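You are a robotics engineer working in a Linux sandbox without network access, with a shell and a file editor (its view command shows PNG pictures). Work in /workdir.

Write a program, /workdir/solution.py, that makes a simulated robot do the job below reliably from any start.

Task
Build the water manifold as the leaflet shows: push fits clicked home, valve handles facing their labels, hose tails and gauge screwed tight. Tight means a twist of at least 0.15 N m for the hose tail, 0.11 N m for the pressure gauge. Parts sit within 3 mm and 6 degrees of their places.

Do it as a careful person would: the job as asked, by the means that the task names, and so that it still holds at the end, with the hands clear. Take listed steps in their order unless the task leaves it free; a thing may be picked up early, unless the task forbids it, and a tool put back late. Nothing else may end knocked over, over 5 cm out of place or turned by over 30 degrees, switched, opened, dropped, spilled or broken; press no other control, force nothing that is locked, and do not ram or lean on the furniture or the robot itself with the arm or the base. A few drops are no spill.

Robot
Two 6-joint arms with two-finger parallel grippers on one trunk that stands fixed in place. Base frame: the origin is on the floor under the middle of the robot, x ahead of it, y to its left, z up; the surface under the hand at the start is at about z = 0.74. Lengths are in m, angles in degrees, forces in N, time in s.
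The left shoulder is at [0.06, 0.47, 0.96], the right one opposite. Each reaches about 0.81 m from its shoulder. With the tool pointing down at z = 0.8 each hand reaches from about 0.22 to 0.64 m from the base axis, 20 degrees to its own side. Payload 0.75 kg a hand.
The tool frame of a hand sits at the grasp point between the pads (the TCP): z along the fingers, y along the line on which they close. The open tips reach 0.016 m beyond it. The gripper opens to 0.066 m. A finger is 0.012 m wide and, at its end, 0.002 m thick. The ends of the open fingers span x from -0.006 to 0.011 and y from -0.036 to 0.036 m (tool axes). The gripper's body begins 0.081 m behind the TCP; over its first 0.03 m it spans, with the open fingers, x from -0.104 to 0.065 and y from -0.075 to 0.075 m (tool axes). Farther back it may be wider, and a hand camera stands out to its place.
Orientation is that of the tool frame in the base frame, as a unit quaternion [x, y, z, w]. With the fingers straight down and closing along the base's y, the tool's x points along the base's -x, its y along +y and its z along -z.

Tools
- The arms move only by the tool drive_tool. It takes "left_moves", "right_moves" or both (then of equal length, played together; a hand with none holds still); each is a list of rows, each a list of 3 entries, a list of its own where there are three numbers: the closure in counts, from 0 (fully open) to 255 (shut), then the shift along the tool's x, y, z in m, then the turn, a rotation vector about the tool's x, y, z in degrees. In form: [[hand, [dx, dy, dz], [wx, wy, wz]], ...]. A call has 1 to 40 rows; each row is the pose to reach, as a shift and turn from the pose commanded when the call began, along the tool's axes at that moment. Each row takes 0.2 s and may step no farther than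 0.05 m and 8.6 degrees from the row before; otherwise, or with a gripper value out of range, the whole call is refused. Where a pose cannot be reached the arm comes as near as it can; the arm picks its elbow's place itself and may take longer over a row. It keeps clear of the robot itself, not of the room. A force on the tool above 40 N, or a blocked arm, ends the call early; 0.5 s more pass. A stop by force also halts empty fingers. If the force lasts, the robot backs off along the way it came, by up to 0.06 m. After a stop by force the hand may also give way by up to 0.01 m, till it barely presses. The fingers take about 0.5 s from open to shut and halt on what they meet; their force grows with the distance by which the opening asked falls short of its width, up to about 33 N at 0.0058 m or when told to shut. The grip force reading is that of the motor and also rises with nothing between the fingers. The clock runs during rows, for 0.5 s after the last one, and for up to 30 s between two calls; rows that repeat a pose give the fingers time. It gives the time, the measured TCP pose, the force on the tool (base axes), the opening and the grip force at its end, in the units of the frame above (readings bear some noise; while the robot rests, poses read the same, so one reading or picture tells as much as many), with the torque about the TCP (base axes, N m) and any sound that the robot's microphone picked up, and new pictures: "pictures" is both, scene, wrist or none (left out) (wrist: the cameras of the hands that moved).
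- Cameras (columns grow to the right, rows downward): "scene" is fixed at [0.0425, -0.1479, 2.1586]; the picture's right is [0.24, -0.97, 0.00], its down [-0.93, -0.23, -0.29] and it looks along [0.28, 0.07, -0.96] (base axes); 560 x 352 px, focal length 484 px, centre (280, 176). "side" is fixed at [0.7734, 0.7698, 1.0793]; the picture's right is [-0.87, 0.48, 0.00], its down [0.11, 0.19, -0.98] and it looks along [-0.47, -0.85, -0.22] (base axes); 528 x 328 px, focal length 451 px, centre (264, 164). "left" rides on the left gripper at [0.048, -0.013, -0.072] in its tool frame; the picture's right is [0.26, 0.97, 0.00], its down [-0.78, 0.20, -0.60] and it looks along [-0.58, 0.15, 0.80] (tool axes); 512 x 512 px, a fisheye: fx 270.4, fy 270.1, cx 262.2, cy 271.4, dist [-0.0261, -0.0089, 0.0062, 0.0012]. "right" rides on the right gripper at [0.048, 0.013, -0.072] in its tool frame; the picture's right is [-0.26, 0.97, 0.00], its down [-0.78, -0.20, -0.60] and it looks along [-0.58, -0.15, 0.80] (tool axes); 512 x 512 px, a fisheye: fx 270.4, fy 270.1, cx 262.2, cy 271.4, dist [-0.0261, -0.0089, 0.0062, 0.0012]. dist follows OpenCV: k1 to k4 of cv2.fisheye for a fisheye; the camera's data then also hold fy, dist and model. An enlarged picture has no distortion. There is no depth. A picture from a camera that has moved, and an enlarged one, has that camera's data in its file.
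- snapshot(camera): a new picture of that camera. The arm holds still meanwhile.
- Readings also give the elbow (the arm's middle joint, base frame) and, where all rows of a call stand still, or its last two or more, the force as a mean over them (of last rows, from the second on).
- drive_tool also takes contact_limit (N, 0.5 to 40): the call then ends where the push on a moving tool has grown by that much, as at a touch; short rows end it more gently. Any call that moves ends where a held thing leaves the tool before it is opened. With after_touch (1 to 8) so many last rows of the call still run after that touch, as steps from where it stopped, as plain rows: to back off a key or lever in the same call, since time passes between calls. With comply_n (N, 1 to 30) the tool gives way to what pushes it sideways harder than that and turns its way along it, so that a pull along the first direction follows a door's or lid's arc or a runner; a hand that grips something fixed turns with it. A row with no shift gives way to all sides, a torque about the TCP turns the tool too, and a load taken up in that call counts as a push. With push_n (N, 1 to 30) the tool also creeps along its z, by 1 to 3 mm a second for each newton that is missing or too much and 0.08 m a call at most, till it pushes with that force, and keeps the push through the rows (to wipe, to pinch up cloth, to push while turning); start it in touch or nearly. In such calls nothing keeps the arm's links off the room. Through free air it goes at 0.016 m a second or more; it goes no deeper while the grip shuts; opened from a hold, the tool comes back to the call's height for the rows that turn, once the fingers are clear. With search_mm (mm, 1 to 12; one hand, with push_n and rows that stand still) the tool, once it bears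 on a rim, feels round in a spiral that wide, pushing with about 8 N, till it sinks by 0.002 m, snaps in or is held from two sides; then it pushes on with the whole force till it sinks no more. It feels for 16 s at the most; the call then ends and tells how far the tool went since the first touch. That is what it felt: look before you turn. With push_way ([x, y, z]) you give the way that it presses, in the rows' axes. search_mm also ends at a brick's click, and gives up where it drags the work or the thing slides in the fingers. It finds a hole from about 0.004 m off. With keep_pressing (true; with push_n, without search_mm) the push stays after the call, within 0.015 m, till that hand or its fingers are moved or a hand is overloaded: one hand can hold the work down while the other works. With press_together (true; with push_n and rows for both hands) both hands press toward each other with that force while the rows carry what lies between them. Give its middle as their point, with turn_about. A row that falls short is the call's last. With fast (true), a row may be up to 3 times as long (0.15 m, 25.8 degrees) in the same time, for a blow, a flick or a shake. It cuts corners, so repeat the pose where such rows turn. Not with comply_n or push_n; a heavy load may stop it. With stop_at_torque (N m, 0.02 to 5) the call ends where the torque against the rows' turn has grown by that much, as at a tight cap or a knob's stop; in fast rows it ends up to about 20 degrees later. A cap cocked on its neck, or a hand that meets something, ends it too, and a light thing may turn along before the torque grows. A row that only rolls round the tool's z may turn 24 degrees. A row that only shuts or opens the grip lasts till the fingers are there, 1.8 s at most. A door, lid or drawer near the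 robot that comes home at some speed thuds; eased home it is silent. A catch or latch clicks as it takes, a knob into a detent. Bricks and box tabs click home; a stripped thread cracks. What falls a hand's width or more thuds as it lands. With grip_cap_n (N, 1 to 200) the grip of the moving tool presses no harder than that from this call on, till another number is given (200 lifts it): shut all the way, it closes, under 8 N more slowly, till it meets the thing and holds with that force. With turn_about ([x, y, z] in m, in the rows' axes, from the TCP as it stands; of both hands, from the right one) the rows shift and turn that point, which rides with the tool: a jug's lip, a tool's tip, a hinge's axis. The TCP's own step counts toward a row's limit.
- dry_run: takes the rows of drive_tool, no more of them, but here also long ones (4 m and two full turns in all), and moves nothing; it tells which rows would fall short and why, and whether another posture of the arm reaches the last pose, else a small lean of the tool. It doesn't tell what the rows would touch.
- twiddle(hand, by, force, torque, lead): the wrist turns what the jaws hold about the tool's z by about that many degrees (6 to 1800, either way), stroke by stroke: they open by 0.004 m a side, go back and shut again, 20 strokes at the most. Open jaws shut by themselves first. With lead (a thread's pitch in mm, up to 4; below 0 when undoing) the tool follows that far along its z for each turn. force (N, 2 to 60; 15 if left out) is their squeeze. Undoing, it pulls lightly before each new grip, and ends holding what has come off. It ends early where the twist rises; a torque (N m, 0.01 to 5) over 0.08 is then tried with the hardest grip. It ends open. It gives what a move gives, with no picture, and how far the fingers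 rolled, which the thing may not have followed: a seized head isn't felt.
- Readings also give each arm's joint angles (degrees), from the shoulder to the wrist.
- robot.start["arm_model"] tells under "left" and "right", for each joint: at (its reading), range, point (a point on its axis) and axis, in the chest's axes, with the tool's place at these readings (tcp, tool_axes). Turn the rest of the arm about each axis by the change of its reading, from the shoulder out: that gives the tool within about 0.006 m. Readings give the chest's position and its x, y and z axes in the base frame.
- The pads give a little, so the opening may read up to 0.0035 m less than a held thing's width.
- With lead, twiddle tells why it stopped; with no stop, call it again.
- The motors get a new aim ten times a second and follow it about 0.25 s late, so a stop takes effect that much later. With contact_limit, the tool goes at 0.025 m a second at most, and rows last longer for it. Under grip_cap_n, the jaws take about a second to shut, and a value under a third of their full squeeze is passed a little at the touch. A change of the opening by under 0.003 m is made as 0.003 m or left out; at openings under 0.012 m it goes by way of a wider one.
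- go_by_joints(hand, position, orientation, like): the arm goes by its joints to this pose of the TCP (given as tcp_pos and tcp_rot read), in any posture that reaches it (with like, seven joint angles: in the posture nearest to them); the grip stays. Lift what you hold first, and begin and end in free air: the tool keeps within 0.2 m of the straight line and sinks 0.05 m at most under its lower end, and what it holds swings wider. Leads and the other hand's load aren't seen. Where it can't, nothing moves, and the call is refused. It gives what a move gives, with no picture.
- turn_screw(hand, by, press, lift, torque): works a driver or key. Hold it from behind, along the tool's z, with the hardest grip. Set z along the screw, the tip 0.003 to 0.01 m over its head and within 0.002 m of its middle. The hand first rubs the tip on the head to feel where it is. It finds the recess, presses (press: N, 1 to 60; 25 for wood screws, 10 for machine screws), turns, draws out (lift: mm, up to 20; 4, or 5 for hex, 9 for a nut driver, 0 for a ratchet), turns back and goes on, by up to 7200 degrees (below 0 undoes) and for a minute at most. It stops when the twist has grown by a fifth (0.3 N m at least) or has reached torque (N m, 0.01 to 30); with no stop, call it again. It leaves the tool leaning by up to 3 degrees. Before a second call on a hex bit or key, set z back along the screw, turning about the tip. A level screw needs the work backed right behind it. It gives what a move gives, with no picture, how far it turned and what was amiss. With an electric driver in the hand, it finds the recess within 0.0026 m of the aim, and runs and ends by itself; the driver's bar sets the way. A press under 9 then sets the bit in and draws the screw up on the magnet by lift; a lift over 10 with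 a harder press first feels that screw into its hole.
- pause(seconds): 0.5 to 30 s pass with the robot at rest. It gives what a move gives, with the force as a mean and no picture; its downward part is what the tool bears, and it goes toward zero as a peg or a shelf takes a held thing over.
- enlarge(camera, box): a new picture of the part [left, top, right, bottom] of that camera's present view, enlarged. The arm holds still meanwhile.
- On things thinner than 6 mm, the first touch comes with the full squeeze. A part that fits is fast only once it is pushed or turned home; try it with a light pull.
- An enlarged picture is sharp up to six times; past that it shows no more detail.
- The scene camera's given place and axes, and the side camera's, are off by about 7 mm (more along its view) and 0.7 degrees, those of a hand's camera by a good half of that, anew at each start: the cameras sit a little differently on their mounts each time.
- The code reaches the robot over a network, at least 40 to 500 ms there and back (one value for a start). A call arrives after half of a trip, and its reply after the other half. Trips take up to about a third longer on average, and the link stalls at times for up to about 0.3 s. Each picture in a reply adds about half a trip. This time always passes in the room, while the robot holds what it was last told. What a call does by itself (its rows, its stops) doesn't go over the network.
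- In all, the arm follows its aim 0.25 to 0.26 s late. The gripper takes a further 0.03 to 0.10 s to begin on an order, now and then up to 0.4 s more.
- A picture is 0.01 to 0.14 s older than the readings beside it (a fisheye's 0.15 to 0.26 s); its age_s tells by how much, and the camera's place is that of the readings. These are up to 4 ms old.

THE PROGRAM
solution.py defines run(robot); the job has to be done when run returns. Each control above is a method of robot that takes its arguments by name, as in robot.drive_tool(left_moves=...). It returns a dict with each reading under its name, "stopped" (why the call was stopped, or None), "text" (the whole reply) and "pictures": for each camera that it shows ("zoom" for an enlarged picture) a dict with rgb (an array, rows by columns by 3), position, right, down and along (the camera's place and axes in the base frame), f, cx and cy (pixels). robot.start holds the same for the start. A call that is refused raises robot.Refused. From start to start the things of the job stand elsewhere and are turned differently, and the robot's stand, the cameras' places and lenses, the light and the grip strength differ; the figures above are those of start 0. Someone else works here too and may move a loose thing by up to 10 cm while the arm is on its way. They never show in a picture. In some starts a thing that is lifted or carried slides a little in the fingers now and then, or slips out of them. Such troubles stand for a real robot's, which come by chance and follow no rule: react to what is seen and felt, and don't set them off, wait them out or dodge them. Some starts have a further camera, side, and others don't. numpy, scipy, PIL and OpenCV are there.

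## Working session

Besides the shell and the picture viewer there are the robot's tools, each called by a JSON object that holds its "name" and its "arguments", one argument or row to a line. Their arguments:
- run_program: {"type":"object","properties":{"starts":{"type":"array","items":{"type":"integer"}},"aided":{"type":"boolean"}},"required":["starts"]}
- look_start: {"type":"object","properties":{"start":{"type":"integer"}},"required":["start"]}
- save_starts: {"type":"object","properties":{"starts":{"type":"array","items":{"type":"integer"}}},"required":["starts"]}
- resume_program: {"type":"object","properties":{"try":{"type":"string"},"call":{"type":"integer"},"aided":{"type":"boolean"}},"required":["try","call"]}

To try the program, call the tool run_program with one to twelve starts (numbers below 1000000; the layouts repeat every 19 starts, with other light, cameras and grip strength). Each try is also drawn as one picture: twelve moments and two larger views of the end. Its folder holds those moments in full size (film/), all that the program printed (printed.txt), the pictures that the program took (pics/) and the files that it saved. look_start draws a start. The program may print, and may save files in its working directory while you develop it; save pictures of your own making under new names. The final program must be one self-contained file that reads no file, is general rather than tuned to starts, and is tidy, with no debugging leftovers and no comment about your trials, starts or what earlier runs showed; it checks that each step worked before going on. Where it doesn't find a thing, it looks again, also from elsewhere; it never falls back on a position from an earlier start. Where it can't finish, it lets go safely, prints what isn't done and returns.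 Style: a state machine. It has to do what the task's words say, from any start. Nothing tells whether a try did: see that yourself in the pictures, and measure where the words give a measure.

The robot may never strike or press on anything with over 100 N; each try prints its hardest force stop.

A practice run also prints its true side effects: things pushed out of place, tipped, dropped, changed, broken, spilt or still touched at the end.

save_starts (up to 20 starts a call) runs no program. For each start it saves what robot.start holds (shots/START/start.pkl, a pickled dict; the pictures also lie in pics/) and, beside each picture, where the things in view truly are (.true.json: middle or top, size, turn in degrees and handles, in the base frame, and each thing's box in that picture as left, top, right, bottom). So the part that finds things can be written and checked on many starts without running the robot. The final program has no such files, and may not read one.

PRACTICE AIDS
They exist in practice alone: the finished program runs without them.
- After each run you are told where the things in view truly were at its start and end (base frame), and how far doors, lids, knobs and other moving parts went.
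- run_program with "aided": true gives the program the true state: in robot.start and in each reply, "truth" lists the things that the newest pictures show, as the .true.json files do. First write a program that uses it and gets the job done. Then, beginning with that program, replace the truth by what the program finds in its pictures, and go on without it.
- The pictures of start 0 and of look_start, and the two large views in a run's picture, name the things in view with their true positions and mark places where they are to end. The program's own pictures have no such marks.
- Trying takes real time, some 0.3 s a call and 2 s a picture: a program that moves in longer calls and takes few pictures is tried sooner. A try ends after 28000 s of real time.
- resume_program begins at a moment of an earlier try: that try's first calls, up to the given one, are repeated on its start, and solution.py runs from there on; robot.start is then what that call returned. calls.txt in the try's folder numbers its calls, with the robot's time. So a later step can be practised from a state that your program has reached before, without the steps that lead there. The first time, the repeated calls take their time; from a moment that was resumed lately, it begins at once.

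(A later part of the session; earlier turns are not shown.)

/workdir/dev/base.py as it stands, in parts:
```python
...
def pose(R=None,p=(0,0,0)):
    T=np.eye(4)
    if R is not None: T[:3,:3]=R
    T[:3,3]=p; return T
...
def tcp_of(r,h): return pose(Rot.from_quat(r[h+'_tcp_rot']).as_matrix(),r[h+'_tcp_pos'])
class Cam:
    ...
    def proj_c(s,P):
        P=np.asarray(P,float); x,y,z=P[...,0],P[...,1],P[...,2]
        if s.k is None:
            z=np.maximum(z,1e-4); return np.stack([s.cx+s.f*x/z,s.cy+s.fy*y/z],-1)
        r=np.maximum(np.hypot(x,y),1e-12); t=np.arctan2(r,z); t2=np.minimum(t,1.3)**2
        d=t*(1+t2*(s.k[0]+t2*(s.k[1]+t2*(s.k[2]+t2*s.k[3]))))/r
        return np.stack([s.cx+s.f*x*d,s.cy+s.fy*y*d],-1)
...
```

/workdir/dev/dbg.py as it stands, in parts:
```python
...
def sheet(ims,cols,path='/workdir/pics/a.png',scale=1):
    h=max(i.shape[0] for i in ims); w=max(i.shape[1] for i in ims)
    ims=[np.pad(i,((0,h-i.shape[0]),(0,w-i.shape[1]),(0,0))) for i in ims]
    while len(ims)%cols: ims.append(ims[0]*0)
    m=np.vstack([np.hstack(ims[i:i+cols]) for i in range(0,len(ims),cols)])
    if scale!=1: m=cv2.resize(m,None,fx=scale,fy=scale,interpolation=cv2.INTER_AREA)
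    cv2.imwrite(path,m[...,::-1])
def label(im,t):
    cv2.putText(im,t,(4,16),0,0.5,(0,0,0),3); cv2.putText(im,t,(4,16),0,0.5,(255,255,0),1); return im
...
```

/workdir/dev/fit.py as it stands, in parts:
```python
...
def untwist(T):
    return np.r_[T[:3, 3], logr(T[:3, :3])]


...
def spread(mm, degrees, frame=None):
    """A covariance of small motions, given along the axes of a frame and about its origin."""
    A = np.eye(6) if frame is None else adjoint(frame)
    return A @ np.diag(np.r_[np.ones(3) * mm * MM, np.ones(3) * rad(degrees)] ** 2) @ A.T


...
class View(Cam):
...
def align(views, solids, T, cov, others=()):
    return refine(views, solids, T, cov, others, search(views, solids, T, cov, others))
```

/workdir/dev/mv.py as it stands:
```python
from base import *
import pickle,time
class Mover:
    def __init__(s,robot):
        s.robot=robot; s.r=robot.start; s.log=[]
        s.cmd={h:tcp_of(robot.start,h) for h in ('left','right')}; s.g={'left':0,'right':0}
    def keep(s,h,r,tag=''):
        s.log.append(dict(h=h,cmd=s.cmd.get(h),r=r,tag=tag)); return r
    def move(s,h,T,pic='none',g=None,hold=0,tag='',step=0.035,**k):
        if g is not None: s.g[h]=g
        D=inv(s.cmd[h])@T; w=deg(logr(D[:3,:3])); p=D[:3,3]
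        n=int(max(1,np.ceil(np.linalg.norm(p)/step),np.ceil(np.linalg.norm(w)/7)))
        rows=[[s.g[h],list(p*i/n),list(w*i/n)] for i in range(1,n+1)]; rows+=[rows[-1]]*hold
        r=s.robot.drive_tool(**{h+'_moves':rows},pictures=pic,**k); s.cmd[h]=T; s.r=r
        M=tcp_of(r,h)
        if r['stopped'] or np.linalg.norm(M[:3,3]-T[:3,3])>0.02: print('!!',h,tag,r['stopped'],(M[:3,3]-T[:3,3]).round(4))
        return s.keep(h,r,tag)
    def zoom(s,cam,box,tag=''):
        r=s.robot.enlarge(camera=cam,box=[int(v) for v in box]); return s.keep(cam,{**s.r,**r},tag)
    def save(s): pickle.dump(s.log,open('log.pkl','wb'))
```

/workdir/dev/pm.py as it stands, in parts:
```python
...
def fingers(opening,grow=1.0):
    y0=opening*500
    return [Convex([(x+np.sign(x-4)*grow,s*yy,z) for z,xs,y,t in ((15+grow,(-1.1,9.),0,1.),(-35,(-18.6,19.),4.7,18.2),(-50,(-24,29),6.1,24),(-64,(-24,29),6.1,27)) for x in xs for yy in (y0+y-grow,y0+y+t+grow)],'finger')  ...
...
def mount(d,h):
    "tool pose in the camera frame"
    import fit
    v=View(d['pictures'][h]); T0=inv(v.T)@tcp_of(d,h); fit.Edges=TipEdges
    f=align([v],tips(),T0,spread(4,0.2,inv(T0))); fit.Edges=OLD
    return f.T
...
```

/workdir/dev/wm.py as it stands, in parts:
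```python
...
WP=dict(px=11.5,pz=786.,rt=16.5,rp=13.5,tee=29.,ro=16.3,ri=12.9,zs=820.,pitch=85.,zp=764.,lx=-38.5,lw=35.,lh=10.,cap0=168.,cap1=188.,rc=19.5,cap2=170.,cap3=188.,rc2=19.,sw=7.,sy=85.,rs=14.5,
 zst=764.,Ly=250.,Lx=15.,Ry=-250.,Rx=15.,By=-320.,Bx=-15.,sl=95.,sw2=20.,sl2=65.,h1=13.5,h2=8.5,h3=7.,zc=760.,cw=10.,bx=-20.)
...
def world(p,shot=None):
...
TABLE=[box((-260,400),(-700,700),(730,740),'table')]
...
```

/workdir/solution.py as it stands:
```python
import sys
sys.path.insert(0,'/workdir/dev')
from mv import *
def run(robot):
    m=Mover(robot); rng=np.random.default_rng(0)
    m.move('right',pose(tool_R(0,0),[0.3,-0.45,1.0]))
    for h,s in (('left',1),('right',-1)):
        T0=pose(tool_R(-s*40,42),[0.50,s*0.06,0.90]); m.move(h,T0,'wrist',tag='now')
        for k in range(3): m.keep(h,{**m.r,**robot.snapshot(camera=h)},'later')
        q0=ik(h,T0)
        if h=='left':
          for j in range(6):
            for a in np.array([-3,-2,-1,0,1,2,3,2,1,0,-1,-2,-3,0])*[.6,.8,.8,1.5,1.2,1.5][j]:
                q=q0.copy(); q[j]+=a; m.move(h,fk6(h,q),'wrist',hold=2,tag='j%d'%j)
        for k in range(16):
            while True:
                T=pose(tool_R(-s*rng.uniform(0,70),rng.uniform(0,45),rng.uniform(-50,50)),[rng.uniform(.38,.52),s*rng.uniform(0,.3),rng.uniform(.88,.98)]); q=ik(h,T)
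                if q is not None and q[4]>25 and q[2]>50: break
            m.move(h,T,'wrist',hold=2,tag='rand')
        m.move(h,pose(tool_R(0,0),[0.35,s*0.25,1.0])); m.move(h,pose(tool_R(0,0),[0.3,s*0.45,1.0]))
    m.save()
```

```bash
cd /workdir/dev; cat > t6.py <<'E'
from pm import *
log=pickle.load(open('../runs/007_start13/log.pkl','rb')); d=pickle.load(open('../shots/13/start.pkl','rb'))
W=pose(None,[0.515,0.01,0]); S=world(WP); MT={h:mount(d,h) for h in ('left','right')}; out=[]
for e in log:
    h,r=e['h'],e['r']
    if not r['pictures']: continue
    v=View(r['pictures'][h]); tc=tcp_of(r,h); T0=MT[h]@inv(tc)@W; oth=[(fingers(0.066),MT[h]),(TABLE,T0)]
    f=align([v],S,T0,spread(6,2.5,inv(W)@tc),oth); true=W@inv(f.T)@MT[h]
    q=ik(h,tc); qt=ik(h,true); qc=ik(h,e['cmd'])
    out.append(dict(h=h,tag=e['tag'],q=q,qt=qt,qc=qc,true=true,tc=tc,r={k:v for k,v in r.items() if k!='pictures'},share=f.share))
    if e['tag'][0]=='j':
        j=int(e['tag'][1]); print(e['tag'],'cmd %.2f read %.2f true %.2f'%(qc[j],q[j],qt[j]),end=' | ' if len(out)%2 else '\n')
    else: print(h[0],e['tag'],'%.2f'%f.share,q.round(0),'cmd',qc-q,'true',qt-q,'mm',((true-tc)[:3,3]*1000).round(1))
pickle.dump(out,open('cal13.pkl','wb'))
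E
python3 t6.py
```

```text
l now 0.86 [44. 30. 87. -7. 21. 10.] cmd [-0.14  0.03  0.34 -0.24 -0.76 -0.23] true [ 0.27 -1.08  0.59 -0.46  0.08 -3.68] mm [-3.  -0.2  7.1]
l later 0.86 [44. 30. 87. -7. 21. 10.] cmd [-0.14  0.03  0.34 -0.24 -0.76 -0.23] true [ 0.04 -0.48  0.55 -0.34 -0.97 -3.91] mm [-0.1 -0.4  3.5]
l later 0.87 [44. 30. 87. -7. 21. 10.] cmd [-0.14  0.03  0.34 -0.24 -0.76 -0.23] true [ 0.05 -0.48  0.56 -0.75 -1.08 -3.6 ] mm [ 0.4 -0.4  3.8]
l later 0.87 [44. 30. 87. -7. 21. 10.] cmd [-0.14  0.03  0.34 -0.24 -0.76 -0.23] true [ 0.05 -0.47  0.55 -0.78 -1.09 -3.57] mm [ 0.4 -0.4  3.7]
j0 cmd 42.03 read 42.18 true 42.14 | j0 cmd 42.63 read 42.65 true 42.67
j0 cmd 43.23 read 43.38 true 43.34 | j0 cmd 43.83 read 43.80 true 43.85
j0 cmd 44.43 read 44.52 true 44.50 | j0 cmd 45.03 read 45.14 true 45.13
j0 cmd 45.63 read 45.64 true 45.68 | j0 cmd 45.03 read 45.19 true 45.20
j0 cmd 44.43 read 44.68 true 44.69 | j0 cmd 43.83 read 43.90 true 43.93
j0 cmd 43.23 read 43.40 true 43.42 | j0 cmd 42.63 read 42.69 true 42.70
j0 cmd 42.03 read 42.16 true 42.14 | j0 cmd 43.83 read 43.89 true 43.91
j1 cmd 27.85 read 29.19 true 28.65 | j1 cmd 28.65 read 29.14 true 28.63
j1 cmd 29.45 read 29.17 true 28.62 | j1 cmd 30.25 read 29.79 true 29.28
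j1 cmd 31.05 read 30.75 true 30.29 | j1 cmd 31.85 read 31.47 true 30.98
j1 cmd 32.65 read 32.28 true 31.81 | j1 cmd 31.85 read 32.22 true 31.82
j1 cmd 31.05 read 32.26 true 31.80 | j1 cmd 30.25 read 31.65 true 31.20
j1 cmd 29.45 read 30.57 true 30.07 | j1 cmd 28.65 read 29.98 true 29.50
j1 cmd 27.85 read 29.25 true 28.74 | j1 cmd 30.25 read 30.04 true 29.43
j2 cmd 85.26 read 85.16 true 85.76 | j2 cmd 86.06 read 85.48 true 86.01
j2 cmd 86.86 read 86.16 true 86.65 | j2 cmd 87.66 read 87.08 true 87.47
j2 cmd 88.46 read 87.85 true 88.38 | j2 cmd 89.26 read 89.10 true 89.51
j2 cmd 90.06 read 89.85 true 90.35 | j2 cmd 89.26 read 89.33 true 89.83
j2 cmd 88.46 read 88.89 true 89.39 | j2 cmd 87.66 read 87.97 true 88.50
j2 cmd 86.86 read 87.01 true 87.57 | j2 cmd 86.06 read 86.14 true 86.68
j2 cmd 85.26 read 85.38 true 86.07 | j2 cmd 87.66 read 87.53 true 88.01
j3 cmd -11.90 read -11.41 true -11.11 | j3 cmd -10.40 read -9.37 true -9.32
j3 cmd -8.90 read -9.18 true -8.91 | j3 cmd -7.40 read -6.99 true -7.23
j3 cmd -5.90 read -6.25 true -6.11 | j3 cmd -4.40 read -5.16 true -4.89
j3 cmd -2.90 read -2.60 true -2.85 | j3 cmd -4.40 read -4.10 true -4.01
j3 cmd -5.90 read -6.04 true -5.89 | j3 cmd -7.40 read -6.41 true -6.35
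j3 cmd -8.90 read -8.68 true -8.81 | j3 cmd -10.40 read -10.35 true -10.05
j3 cmd -11.90 read -11.37 true -11.52 | j3 cmd -7.40 read -7.48 true -7.57
j4 cmd 16.71 read 17.45 true 16.60 | j4 cmd 17.91 read 17.56 true 16.55
j4 cmd 19.11 read 18.90 true 17.97 | j4 cmd 20.31 read 20.03 true 19.17
j4 cmd 21.51 read 21.23 true 20.48 | j4 cmd 22.71 read 22.58 true 21.69
j4 cmd 23.91 read 23.93 true 23.05 | j4 cmd 22.71 read 23.56 true 22.59
j4 cmd 21.51 read 21.63 true 20.76 | j4 cmd 20.31 read 20.97 true 20.15
j4 cmd 19.11 read 19.56 true 18.62 | j4 cmd 17.91 read 18.08 true 17.26
j4 cmd 16.71 read 16.91 true 16.03 | j4 cmd 20.31 read 20.11 true 19.23
j5 cmd 5.29 read 5.35 true 0.98 | j5 cmd 6.79 read 6.44 true 2.36
j5 cmd 8.29 read 8.39 true 4.17 | j5 cmd 9.79 read 10.12 true 5.13
j5 cmd 11.29 read 11.17 true 6.88 | j5 cmd 12.79 read 11.63 true 7.40
j5 cmd 14.29 read 14.09 true 10.00 | j5 cmd 12.79 read 12.32 true 7.98
j5 cmd 11.29 read 10.63 true 6.76 | j5 cmd 9.79 read 9.92 true 5.70
j5 cmd 8.29 read 6.89 true 3.08 | j5 cmd 6.79 read 7.36 true 3.17
j5 cmd 5.29 read 4.53 true 0.60 | j5 cmd 9.79 read 9.46 true 5.10
l rand 0.82 [ 34.   2. 106.   3.  60.  34.] cmd [-0.44 -1.06  0.3  -0.19  0.43 -0.05] true [-0.1  -0.62  1.01  0.74 -1.57 -4.77] mm [-0.6 -1.2 -0.2]
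l rand 0.91 [ 23.  19. 106.  26.  26. -45.] cmd [-0.29  0.35 -0.5  -0.31 -0.22 -0.27] true [-0.13 -0.67  0.82  0.37 -1.13 -4.46] mm [0.3 2.3 2.7]
l rand 0.76 [ 31.  13. 100.   1.  67. -52.] cmd [ 0.06 -1.18 -0.3  -0.52  0.4  -0.26] true [ 0.01 -0.53  0.74  0.64 -1.13 -4.67] mm [-0.8 -1.9  0.2]
l rand 0.81 [ 41.   7. 107.  -8.  49.  72.] cmd [ 0.14 -0.55 -0.13 -0.26  0.21  0.17] true [-0.32 -0.57  0.88  1.08 -1.46 -5.36] mm [-0.5 -0.6  0.3]
l rand 0.89 [ 28.  24.  80.   5.  60. -66.] cmd [-0.03  0.12 -0.37 -0.45 -0.13 -0.11] true [-0.04 -0.63  0.89  0.48 -1.32 -4.48] mm [ 0.1 -0.9  1.8]
l rand 0.84 [35. 25. 84.  5. 53. 21.] cmd [ 0.18  0.16  0.41 -0.42 -0.09  0.27] true [-0.08 -0.6   0.94  0.71 -1.41 -4.81] mm [-0.1 -1.   1.5]
l rand 0.83 [44. 35. 59. -2. 77. 57.] cmd [-0.06  0.31 -0.33 -0.3   0.19  0.15] true [-0.13 -0.75  1.19  0.8  -1.46 -4.85] mm [-0.6 -1.4  1.1]
l rand 0.82 [ 51.   0. 118. -45.  35.  82.] cmd [ 0.01 -0.92  0.44 -0.65 -0.27 -0.12] true [ 0.02 -0.46  0.53  0.72 -0.93 -4.89] mm [-2.8 -1.4  0. ]
l rand 0.89 [ 34.  17.  89.  13.  57. -63.] cmd [-0.09  0.34 -0.57 -0.5   0.32 -0.04] true [ 0.08 -0.58  0.72  0.41 -1.22 -4.38] mm [-0.2 -1.4  2.1]
l rand 0.89 [ 47.  36.  63. -13.  50.   2.] cmd [ 0.1   0.33 -0.51 -0.25  0.17  0.12] true [ 0.04 -0.51  0.65  0.36 -0.9  -4.46] mm [-1.2 -1.5  2.4]
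l rand 0.83 [  8.  11. 104.  50.  50. -37.] cmd [ 0.   -1.1  -0.39 -0.82  0.4   0.63] true [-0.14 -0.78  0.72  0.41 -1.14 -4.59] mm [0.8 2.3 2.9]
l rand 0.86 [ 45.  23. 101. -53.  29.  37.] cmd [ 0.06  0.46 -0.64 -0.11  0.13 -0.08] true [-0.11 -0.58  0.75  0.79 -1.16 -4.83] mm [-2.8 -0.8  0.5]
l rand 0.82 [ 35.  13. 102.  29.  30. -18.] cmd [-0.2  -1.03  0.06 -0.33  0.29  0.27] true [ 0.02 -0.49  0.57  0.25 -1.24 -4.49] mm [1.2 0.7 2.8]
l rand 0.80 [ 49.   9. 122. -46.  33.  71.] cmd [-0.08  0.04  0.7  -0.29  0.47 -0.08] true [-0.03 -0.4   0.51  0.87 -0.93 -4.91] mm [-2.8 -1.2 -0.4]
l rand 0.70 [ 29.   4. 124.  18.  32. -80.] cmd [-0.44  0.52 -0.73 -0.43  0.49  0.04] true [ 0.03 -0.63  0.75  0.34 -1.23 -4.28] mm [0.2 0.3 1.8]
l rand 0.87 [ 47.  32.  75.  -9.  55. -20.] cmd [ 0.02  0.13 -0.29 -0.52  0.18  0.19] true [ 0.06 -0.46  0.68  0.41 -1.09 -4.32] mm [-1.  -1.9  1.3]
r now 0.83 [44. 30. 88. -7. 21. 10.] cmd [-0.03  0.45 -0.61 -0.51 -0.52  0.25] true [ 0.31 -2.73  3.08 -2.55  0.46  1.58] mm [-9.9 -9.8  6.3]
r later 0.82 [44. 30. 88. -7. 21. 10.] cmd [-0.03  0.45 -0.61 -0.51 -0.52  0.25] true [ 0.98  0.03 -0.06 -2.14 -0.73 -0.06] mm [-3.8  7.4  2.1]
r later 0.81 [44. 30. 88. -7. 21. 10.] cmd [-0.03  0.45 -0.61 -0.51 -0.52  0.25] true [ 0.99  0.16 -0.3  -2.04 -0.76 -0.02] mm [-3.2  8.4  2.4]
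r later 0.81 [44. 30. 88. -7. 21. 10.] cmd [-0.03  0.45 -0.61 -0.51 -0.52  0.25] true [ 0.98  0.27 -0.39 -2.04 -0.78 -0.03] mm [-2.8  8.7  2. ]
r rand 0.83 [ 37.  19.  91.   5.  62. -64.] cmd [-0.02 -0.87  0.3  -0.26  0.11 -0.31] true [ 1.21 -0.08  0.22 -2.19 -0.94  0.39] mm [-0.5  3.5 -0.5]
r rand 0.83 [ 25.   7. 109.  19.  45. -64.] cmd [-0.25 -0.65  0.14 -0.05 -0.06 -0.23] true [ 1.21 -0.29  0.33 -2.31 -1.    0.42] mm [-1.4  2.8 -0.2]
r rand 0.85 [ 23.  17. 101.  15.  51. -47.] cmd [-0.26  0.66 -0.74 -0.62  0.05  0.02] true [ 1.01 -0.29  0.59 -1.77 -1.35 -0.23] mm [-0.9  2.5 -1.1]
r rand 0.93 [ 42.  17.  95. -18.  29. -19.] cmd [-0.41  0.46 -0.55  0.08 -0.43 -0.59] true [ 1.07  0.01 -0.13 -2.15 -0.44  0.06] mm [-2.8  7.3  2.8]
r rand 0.84 [ 47.  36.  58. -12.  74.   7.] cmd [ 0.18  0.08 -0.06 -0.2  -0.12  0.27] true [ 1.05 -0.3   0.68 -2.08 -1.31  0.31] mm [-0.9  4.7  1.4]
r rand 0.81 [46. 25. 83.  2. 67. 16.] cmd [ 0.06 -0.8  -0.29 -0.05  0.41  0.09] true [ 1.13  0.15  0.07 -2.08 -1.13 -0.03] mm [ 0.2  4.4 -1.4]
r rand 0.86 [ 36.  38.  67.  12.  55. -46.] cmd [-0.03  0.4  -0.35  0.15 -0.51 -0.33] true [ 1.   -0.06  0.15 -2.11 -0.81 -0.02] mm [-1.5  4.  -0.5]
r rand 0.86 [ 12.  16.  99.  39.  48. -54.] cmd [ 0.14 -1.28  0.59 -0.84 -0.32  0.44] true [ 0.97 -0.57  0.77 -1.9  -1.33 -0.3 ] mm [-2.8  1.9 -1.7]
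r rand 0.89 [ 29.  23.  90.   7.  58. -70.] cmd [-0.09  0.56 -0.6  -0.36  0.09 -0.09] true [ 1.09 -0.16  0.3  -2.18 -0.9   0.16] mm [-0.5  2.8 -0.4]
r rand 0.84 [ 51.  24.  90. -30.  30.  51.] cmd [-0.03  0.44 -0.45 -0.22  0.07  0.1 ] true [ 1.06  0.08  0.07 -2.47 -0.94  0.43] mm [-4.1  8.4  2.3]
r rand 0.82 [ 31.  11. 113.  27.  38. -75.] cmd [ 0.06 -0.73  0.1  -0.58  0.13  0.41] true [ 1.14 -0.03 -0.07 -2.4  -0.69  0.51] mm [-1.4  2.9 -0.7]
r rand 0.79 [ 45.   7. 108.  -3.  39.  52.] cmd [ 0.34 -0.25 -0.84 -0.55  0.45  0.56] true [ 1.2   0.04  0.42 -2.53 -1.75  0.37] mm [-0.7  5.6  0.1]
r rand 0.83 [ 19.  18. 102.  20.  46. -13.] cmd [-0.08  0.59 -1.08 -0.62  0.43  0.24] true [ 0.98 -0.34  0.61 -1.82 -1.35 -0.19] mm [-1.1  2.3 -0.8]
r rand 0.84 [39. 34. 70. -2. 73. 71.] cmd [-0.08  0.41 -0.2  -0.25 -0.23  0.05] true [ 0.96 -0.51  1.06 -1.93 -1.82 -0.06] mm [ 0.   3.2 -0.3]
r rand 0.82 [39. 21. 83.  2. 63. 12.] cmd [-0.13 -1.09  0.43 -0.15 -0.17 -0.05] true [ 1.17 -0.23  0.57 -2.08 -1.42  0.3 ] mm [-0.8  4.2 -0.3]
r rand 0.89 [ 42.  22.  78. -17.  59.  12.] cmd [ 0.11  0.51 -0.51 -0.22 -0.21  0.07] true [ 1.04 -0.26  0.53 -2.05 -1.18  0.26] mm [-1.   5.4  2.2]
```

```bash
cd /workdir
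cd dev; cat > t7.py <<'E'
from pm import *
out=pickle.load(open('cal13.pkl','rb'))
for h in ('left','right'):
    O=[o for o in out if o['h']==h and (o['tag']=='rand' or o['tag'] in('j3',))]
    # joint errors against gravity levers
    def lev(q):
        T,F=fk6(h,q,frames=True); e,w=F[2][0],F[4][0]; g=np.array([0,0,-1.]); hand=w+0.1*T[:3,2]
        m=[((SH[h]+e)/2,.8,1),((e+w)/2,.7,2),(hand,.8,5)]
        return np.array([sum(k*np.cross(p-F[j][0],g)@F[j][1] for p,k,n in m if j<=n) for j in range(6)])*9.81
    from scipy.optimize import least_squares
    for use in (0,1):
        def fun(x):
            return np.concatenate([untwist(inv(o['true'])@pose(None,x[10:13]/1000)@fk6(h,o['q']+x[:6]+use*np.r_[0,x[6:10],0]*lev(o['q'])))*[1e3,1e3,1e3,100,100,100] for o in O]+[x[6:]*.1])
        s=least_squares(fun,np.zeros(13)); r=s.fun[:-7].reshape(-1,6); print(h,s.x,'rms',r.std(0))
print(lev(O[0]['q']))
# leaflet: top view of the rectified scenes at table level
ims=[]
for s in (2,6,13,14,17,11):
    d=pickle.load(open(f'../shots/{s}/start.pkl','rb')); import json
    t=[t for t in json.load(open(f'../shots/{s}/pics/000_scene.true.json'))['things'] if t['name']=='manifold pipe'][0]['centre']
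    W=pose(None,[t[0],t[1],0]); v=View(d['pictures']['scene']); T0=inv(v.T)@W; f=align([v],world(WP),T0,spread(10,1,inv(T0)),[(TABLE,T0)])
    Y,X=np.meshgrid(np.arange(.8,-.8,-.002),np.arange(.6,-.3,-.002)); uv=v.proj_c(app(f.T,np.stack([X,Y,X*0+.74],-1))).astype(np.float32)
    im=cv2.remap(v.rgb,uv[...,0]-.5,uv[...,1]-.5,cv2.INTER_CUBIC); im[::50,::3]=(255,0,0); im[::3,::50]=(255,0,0); ims.append(label(im,str(s)+str(t)+str(inv(f.T)[:3,3].round(2))))
sheet(ims,2)
E
python3 t7.py
```

```text
left [-0.23 -0.37  0.46  0.67 -1.08 -4.94  0.    0.    0.    0.   -1.67 -0.53  0.06] rms [0.32 0.31 0.39 0.17 0.15 0.16]
left [-0.25  0.06  0.31  0.68 -1.02 -4.96 -0.03 -0.02 -0.24 -0.2  -2.46 -0.13  0.9 ] rms [0.26 0.29 0.37 0.22 0.2  0.16]
right [ 0.46  0.2  -0.35 -1.88 -0.79 -0.58  0.   -0.    0.    0.   -4.78  2.54 -0.74] rms [0.21 0.27 0.53 0.23 0.28 0.18]
right [ 0.44  0.33 -0.64 -1.87 -0.76 -0.61 -0.02  0.09 -0.11 -0.36 -4.91  2.63 -0.47] rms [0.21 0.25 0.51 0.24 0.29 0.19]
[ 0.    6.16  3.32 -0.06  0.12 -0.  ]
```

View /workdir/pics/a.png

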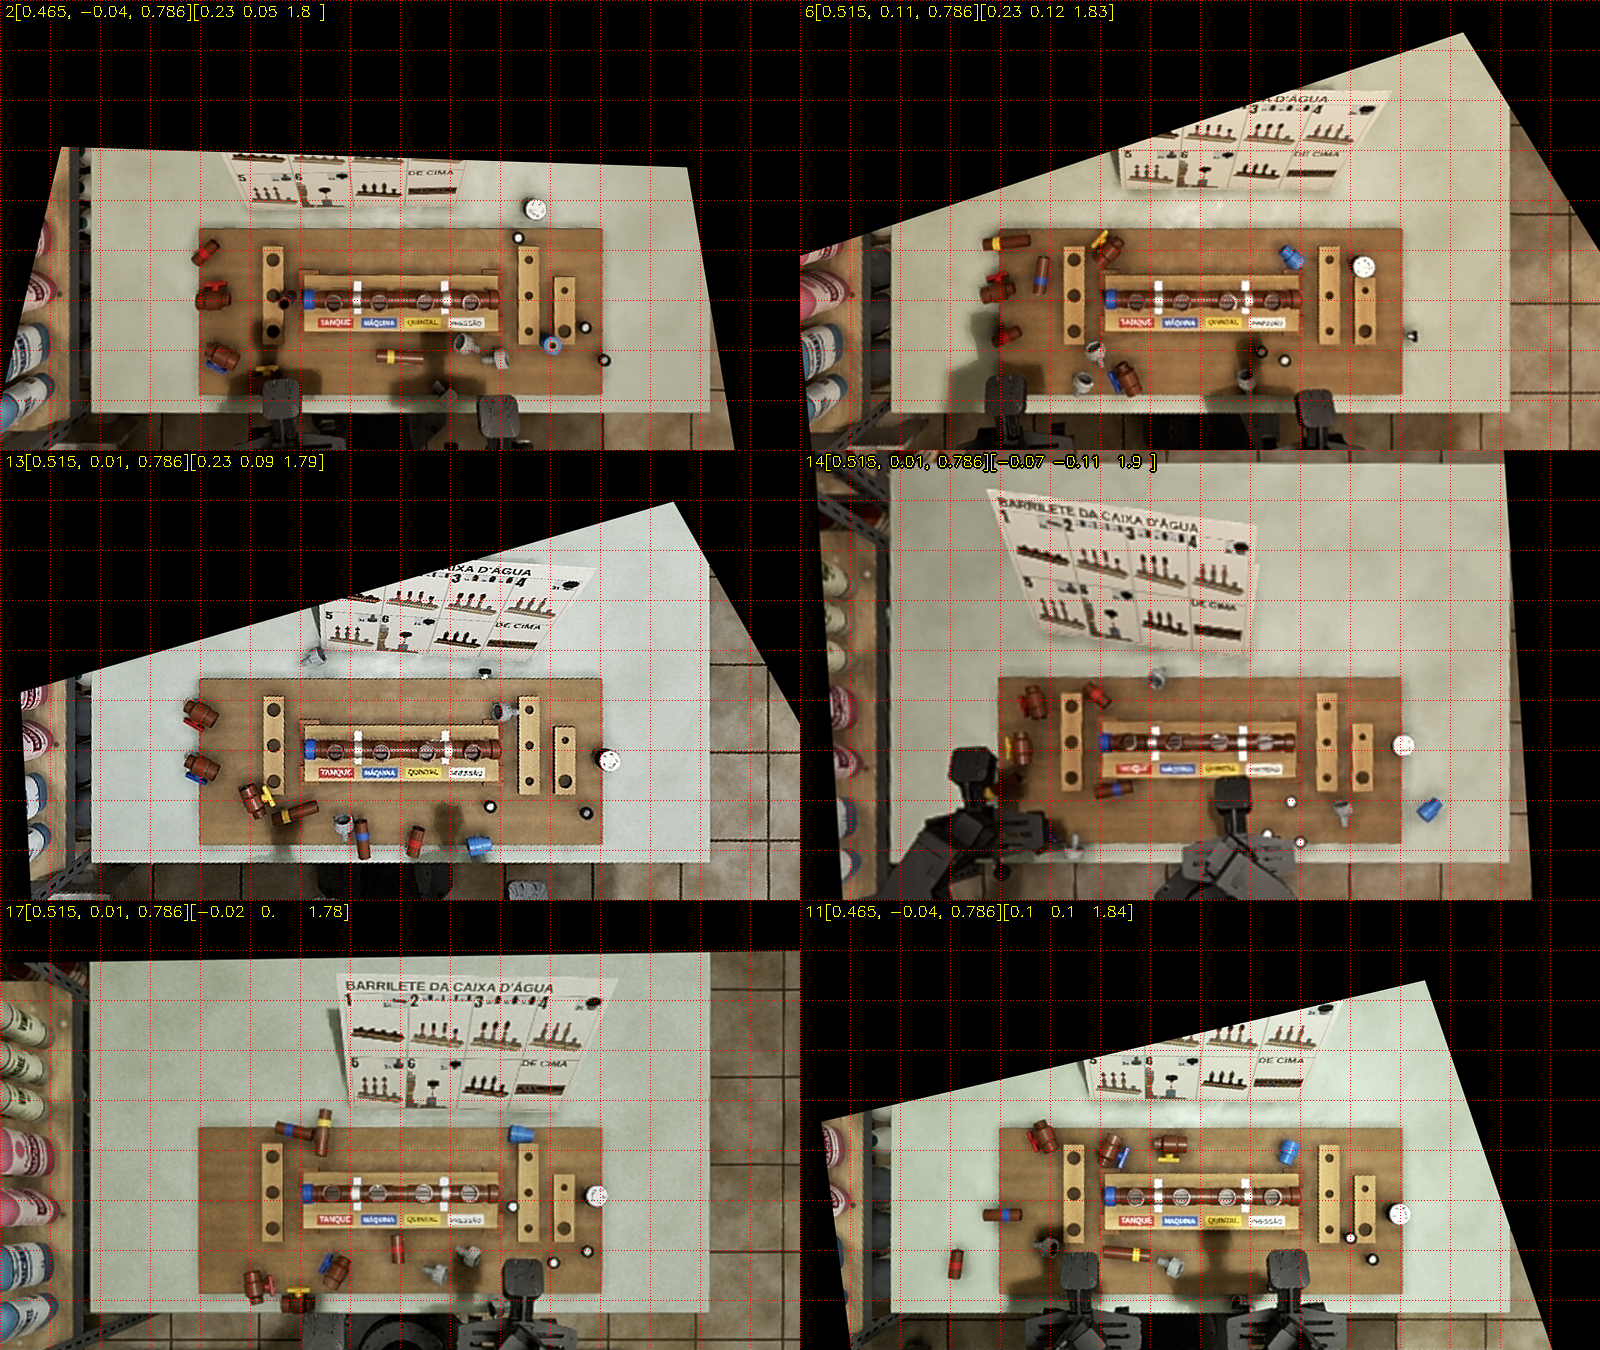

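```bash
cd /workdir; ls; wc -l dev/*.py; ls runs
```

```text
dev
pics
runs
shots
solution.py
start0
   74 dev/base.py
   60 dev/dbg.py
  187 dev/fit.py
   20 dev/mv.py
   53 dev/pm.py
  122 dev/shapes.py
   20 dev/t1.py
   15 dev/t2.py
   16 dev/t3.py
   25 dev/t4.py
   28 dev/t5.py
   14 dev/t6.py
   24 dev/t7.py
   32 dev/wm.py
  690 total
002_start0
003_start13
004_start13
005_start13
006_start2
007_start13
```

```bash
cd /workdir; cat dev/base.py dev/shapes.py
```

```text
import numpy as np, cv2
from scipy.spatial.transform import Rotation as Rot
rad=np.radians; deg=np.degrees
def unit(v):
    v=np.asarray(v,float); return v/np.linalg.norm(v,axis=-1,keepdims=True)
def rv(v): return Rot.from_rotvec(np.asarray(v,float)).as_matrix()
def logr(R): return Rot.from_matrix(R).as_rotvec()
def pose(R=None,p=(0,0,0)):
    T=np.eye(4)
    if R is not None: T[:3,:3]=R
    T[:3,3]=p; return T
def inv(T): return pose(T[:3,:3].T,-T[:3,:3].T@T[:3,3])
def app(T,X): return np.asarray(X)@T[:3,:3].T+T[:3,3]
def rx(a): c,s=np.cos(a),np.sin(a); return np.array([[1,0,0],[0,c,-s],[0,s,c]])
def ry(a): c,s=np.cos(a),np.sin(a); return np.array([[c,0,s],[0,1,0],[-s,0,c]])
def rz(a): c,s=np.cos(a),np.sin(a); return np.array([[c,-s,0],[s,c,0],[0,0,1]])
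DOWN=np.diag([-1.,1,-1])
def tool_R(az,tilt,roll=0):
    "degrees: the fingers lean by tilt from straight down toward azimuth az; roll 0 has the camera underneath"
    return rz(rad(az))@ry(-rad(tilt))@DOWN@rz(rad(roll))
def tcp_of(r,h): return pose(Rot.from_quat(r[h+'_tcp_rot']).as_matrix(),r[h+'_tcp_pos'])
class Cam:
    def __init__(s,p):
        s.rgb=p.get('rgb'); s.f=p['f']; s.fy=p.get('fy',p['f']); s.cx=p['cx']; s.cy=p['cy']
        s.k=np.array(p['dist']) if p.get('model')=='fisheye' else None
        R=np.array([p['right'],p['down'],p['along']],float).T
        u,_,v=np.linalg.svd(R); s.T=pose(u@v,p['position'])
    def proj_c(s,P):
        P=np.asarray(P,float); x,y,z=P[...,0],P[...,1],P[...,2]
        if s.k is None:
            z=np.maximum(z,1e-4); return np.stack([s.cx+s.f*x/z,s.cy+s.fy*y/z],-1)
        r=np.maximum(np.hypot(x,y),1e-12); t=np.arctan2(r,z); t2=np.minimum(t,1.3)**2
        d=t*(1+t2*(s.k[0]+t2*(s.k[1]+t2*(s.k[2]+t2*s.k[3]))))/r
        return np.stack([s.cx+s.f*x*d,s.cy+s.fy*y*d],-1)
    def proj(s,X,T=None): return s.proj_c(app(inv(s.T if T is None else T),X))
    def ray_c(s,uv):
        uv=np.asarray(uv,float); x=(uv[...,0]-s.cx)/s.f; y=(uv[...,1]-s.cy)/s.fy
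        if s.k is None: return unit(np.stack([x,y,np.ones_like(x)],-1))
        d=np.maximum(np.hypot(x,y),1e-12); t=d.copy()
        for _ in range(6):
            t2=np.minimum(t,1.3)**2; t=d/(1+t2*(s.k[0]+t2*(s.k[1]+t2*(s.k[2]+t2*s.k[3]))))
        return np.stack([x/d*np.sin(t),y/d*np.sin(t),np.cos(t)],-1)
    def on_plane(s,uv,z,T=None):
        T=s.T if T is None else T
        d=s.ray_c(uv)@T[:3,:3].T
        return T[:3,3]+d*((z-T[2,3])/d[...,2])[...,None]
SH={'left':np.array([0.06,0.47,0.96]),'right':np.array([0.06,-0.47,0.96])}
L1,L2,L3=0.3059,0.3,0.1997; A0=np.arctan2(0.06,0.3)
def fk(h,q7,frames=False):
    q=rad(np.delete(np.asarray(q7,float),2)); s=-1 if h=='left' else 1
    R1=rz(s*q[0]); R2=R1@ry(q[1]); e=SH[h]+R2@np.array([0.06,0,0.3])
    R3=R2@ry(q[2]-np.pi/2); w=e+R3@np.array([L2,0,0])
    R4=R3@rx(s*q[3]); R5=R4@ry(q[4]); R6=R5@rx(s*q[5])
    Rt=R6@np.array([[0,0,1],[0,1,0],[-1,0,0.]])
    T=pose(Rt,w+L3*Rt[:,2])
    if frames: return T,[(SH[h],s*R1[:,2]),(SH[h],R2[:,1]),(e,R3[:,1]),(w,s*R4[:,0]),(w,R5[:,1]),(w,s*R6[:,0])]
    return T
def ik(h,T,flip=False):
    "six joint angles in degrees (elbow up), or None"
    s=-1 if h=='left' else 1
    w=T[:3,3]-L3*T[:3,2]-SH[h]; az=np.arctan2(w[1],w[0]); r=np.hypot(w[0],w[1]); d=np.hypot(r,w[2])
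    if d>L1+L2-1e-4 or d<0.05: return None
    up=np.arctan2(r,w[2])-np.arccos((L1*L1+d*d-L2*L2)/(2*L1*d))
    el=np.pi-np.arccos((L1*L1+L2*L2-d*d)/(2*L1*L2))
    q2=up-A0; q3=el+A0
    M=(rz(az)@ry(q2+q3-np.pi/2)).T@T[:3,:3]@np.array([[0,0,-1],[0,1,0],[1,0,0.]])
    b=np.arccos(np.clip(M[0,0],-1,1)); a=np.arctan2(M[1,0],-M[2,0]); c=np.arctan2(M[0,1],M[0,2])
    if flip: b=-b; a=a-np.pi*np.sign(a); c=c-np.pi*np.sign(c)
    return deg([s*az,q2,q3,s*a,b,s*c])
def q6(r,h): return np.delete(np.array(r[h+'_joint angles'],float),2)
def fk6(h,q,**k): return fk(h,np.insert(q,2,0),**k)
def jac(h,q):
    T,F=fk6(h,q,frames=True)
    return np.array([np.r_[np.cross(a,T[:3,3]-p),a] for p,a in F]).T
from base import *
from scipy.spatial import ConvexHull
# ---------------------------------------------------------------- solids
COLOURS = dict(
    unknown=(120, 120, 120), pvc=(98, 50, 32), board=(138, 106, 68), wood=(196, 160, 100),
    cleat=(150, 100, 64), table=(186, 198, 186), red=(185, 42, 44), blue=(42, 84, 170),
    yellow=(212, 180, 44), white=(215, 215, 212), grey=(135, 138, 138), black=(16, 16, 16),
    brass=(150, 112, 32), steel=(150, 148, 140), hole=(52, 36, 22), bore=(30, 17, 12),
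    finger=(14, 14, 14))
MAT = {name: i for i, name in enumerate(COLOURS)}
MM = 1e-3


class Revolved:
    """A solid of revolution about its own z. The profile runs from the bottom over the
    outside to the top: (z, r, material of the stretch that ends here), in mm."""

    def __init__(self, profile, frame=None):
        self.frame = pose() if frame is None else frame
        self.back = inv(self.frame)
        self.z, self.r = (np.array([p[k] for p in profile], float) * MM for k in (0, 1))
        self.mat = np.array([MAT[p[2]] for p in profile[1:]])
        self.centre = app(self.frame, [0, 0, (self.z.min() + self.z.max()) / 2])
        self.size = np.hypot(np.ptp(self.z) / 2, self.r.max())
        dz, dr = np.diff(self.z), np.diff(self.r)
        self.flat = np.abs(dz) < 1e-7
        self.slope = dr / np.where(self.flat, 1, dz)
        self.normal = unit(np.stack([dz, -dr], 1))

    def hit(self, eye, rays):
        o, d = app(self.back, eye), rays @ self.back[:3, :3].T
        k, z0, z1, r0, r1 = self.slope, self.z[:-1], self.z[1:], self.r[:-1], self.r[1:]
        dz = d[:, 2:] + 1e-12
        ro = r0 + k * (o[2] - z0)
        a = (d[:, :1] ** 2 + d[:, 1:2] ** 2) - (k * dz) ** 2 + 1e-14
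        b = (d[:, :2] @ o[:2])[:, None] - ro * k * dz
        disc = b * b - a * (o[0] ** 2 + o[1] ** 2 - ro * ro)
        root = np.sqrt(np.maximum(disc, 0))
        best = np.full(a.shape, np.inf)
        for t in ((-b - root) / a, (-b + root) / a):
            z = o[2] + t * dz
            ok = (disc > 0) & (t > 0) & ((z - z0) * (z - z1) <= 0) & ~self.flat
            best = np.where(ok & (t < best), t, best)
        t = (z0 - o[2]) / dz
        r = np.hypot(o[0] + t * d[:, :1], o[1] + t * d[:, 1:2])
        best = np.where(self.flat & (t > 0) & ((r - r0) * (r - r1) <= 0), t, best)
        i = best.argmin(1)
        t = best[np.arange(len(d)), i]
        out = unit(o[:2] + np.where(np.isfinite(t), t, 0)[:, None] * d[:, :2] + 1e-12)
        normal = np.c_[out * self.normal[i, :1], self.normal[i, 1]]
        return t, self.mat[i], normal @ self.frame[:3, :3].T

    def outline(self, eye, step):
        o = app(self.back, eye)
        points, tangents = [], []
        for z, r in zip(self.z, self.r):
            if r > 0:
                a = np.linspace(0, 2 * np.pi, max(10, int(2 * np.pi * r / step)), endpoint=False)
                points.append(np.c_[r * np.cos(a), r * np.sin(a), 0 * a + z])
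                tangents.append(np.c_[-np.sin(a), np.cos(a), 0 * a])
        for i in np.flatnonzero(~self.flat & (self.normal[:, 0] > 0)):
            c = (self.r[i] + self.slope[i] * (o[2] - self.z[i])) / (np.hypot(o[0], o[1]) + 1e-9)
            for a in np.arctan2(o[1], o[0]) + np.arccos(c) * np.array([1, -1]) if abs(c) < 1 else ():
                ends = np.c_[self.r[i:i + 2] * np.cos(a), self.r[i:i + 2] * np.sin(a), self.z[i:i + 2]]
                add_line(points, tangents, *ends, step)
        return app(self.frame, np.vstack(points)), np.vstack(tangents) @ self.frame[:3, :3].T


class Convex:
    """The convex hull of some corners (in mm)."""

    def __init__(self, corners, material):
        self.corners = np.array(corners, float) * MM
        self.mat = MAT[material]
        self.centre = (self.corners.min(0) + self.corners.max(0)) / 2
        self.size = np.linalg.norm(self.corners - self.centre, axis=1).max()
        hull = ConvexHull(self.corners)
        self.planes = np.unique(hull.equations.round(7), axis=0)
        self.edges = [np.intersect1d(hull.simplices[i], hull.simplices[j])
                      for i, near in enumerate(hull.neighbors) for j in near
                      if i < j and hull.equations[i, :3] @ hull.equations[j, :3] < 0.999]

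    def hit(self, eye, rays):
        rate = rays @ self.planes[:, :3].T + 1e-13
        t = -(self.planes[:, :3] @ eye + self.planes[:, 3]) / rate
        entry = np.where(rate < 0, t, -np.inf)
        near, far = entry.max(1), np.where(rate > 0, t, np.inf).min(1)
        return (np.where((near <= far) & (near > 0), near, np.inf), np.full(len(rays), self.mat),
                self.planes[entry.argmax(1), :3])

    def outline(self, eye, step):
        points, tangents = [], []
        for edge in self.edges:
            add_line(points, tangents, *self.corners[edge], step)
        return np.vstack(points), np.vstack(tangents)


def add_line(points, tangents, a, b, step):
    n = int(np.linalg.norm(b - a) / step + 0.6)
    points.append(a + (b - a) * ((np.arange(n) + 0.5) / max(n, 1))[:, None])
    tangents.append(np.tile(unit(b - a), (n, 1)))


def box(x, y, z, material):
    return Convex([(a, b, c) for a in x for b in y for c in z], material)


def cast(bodies, rays):
    """The first hit of rays from the origin on bodies [(solids, pose)]: depth, material, normal."""
    depth, mat, normal = np.full(len(rays), np.inf), np.zeros(len(rays), int), np.zeros((len(rays), 3))
    for solids, T in bodies:
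        eye, local = inv(T)[:3, 3], rays @ T[:3, :3]
        for solid in solids:
            to = solid.centre - eye
            along = local @ to
            i = np.flatnonzero((to @ to - along ** 2 < solid.size ** 2) & (along > -solid.size))
            if len(i):
                t, m, n = solid.hit(eye, local[i])
                first = t < depth[i]
                i = i[first]
                depth[i], mat[i], normal[i] = t[first], m[first], n[first] @ T[:3, :3].T
    return depth, mat, normal
```

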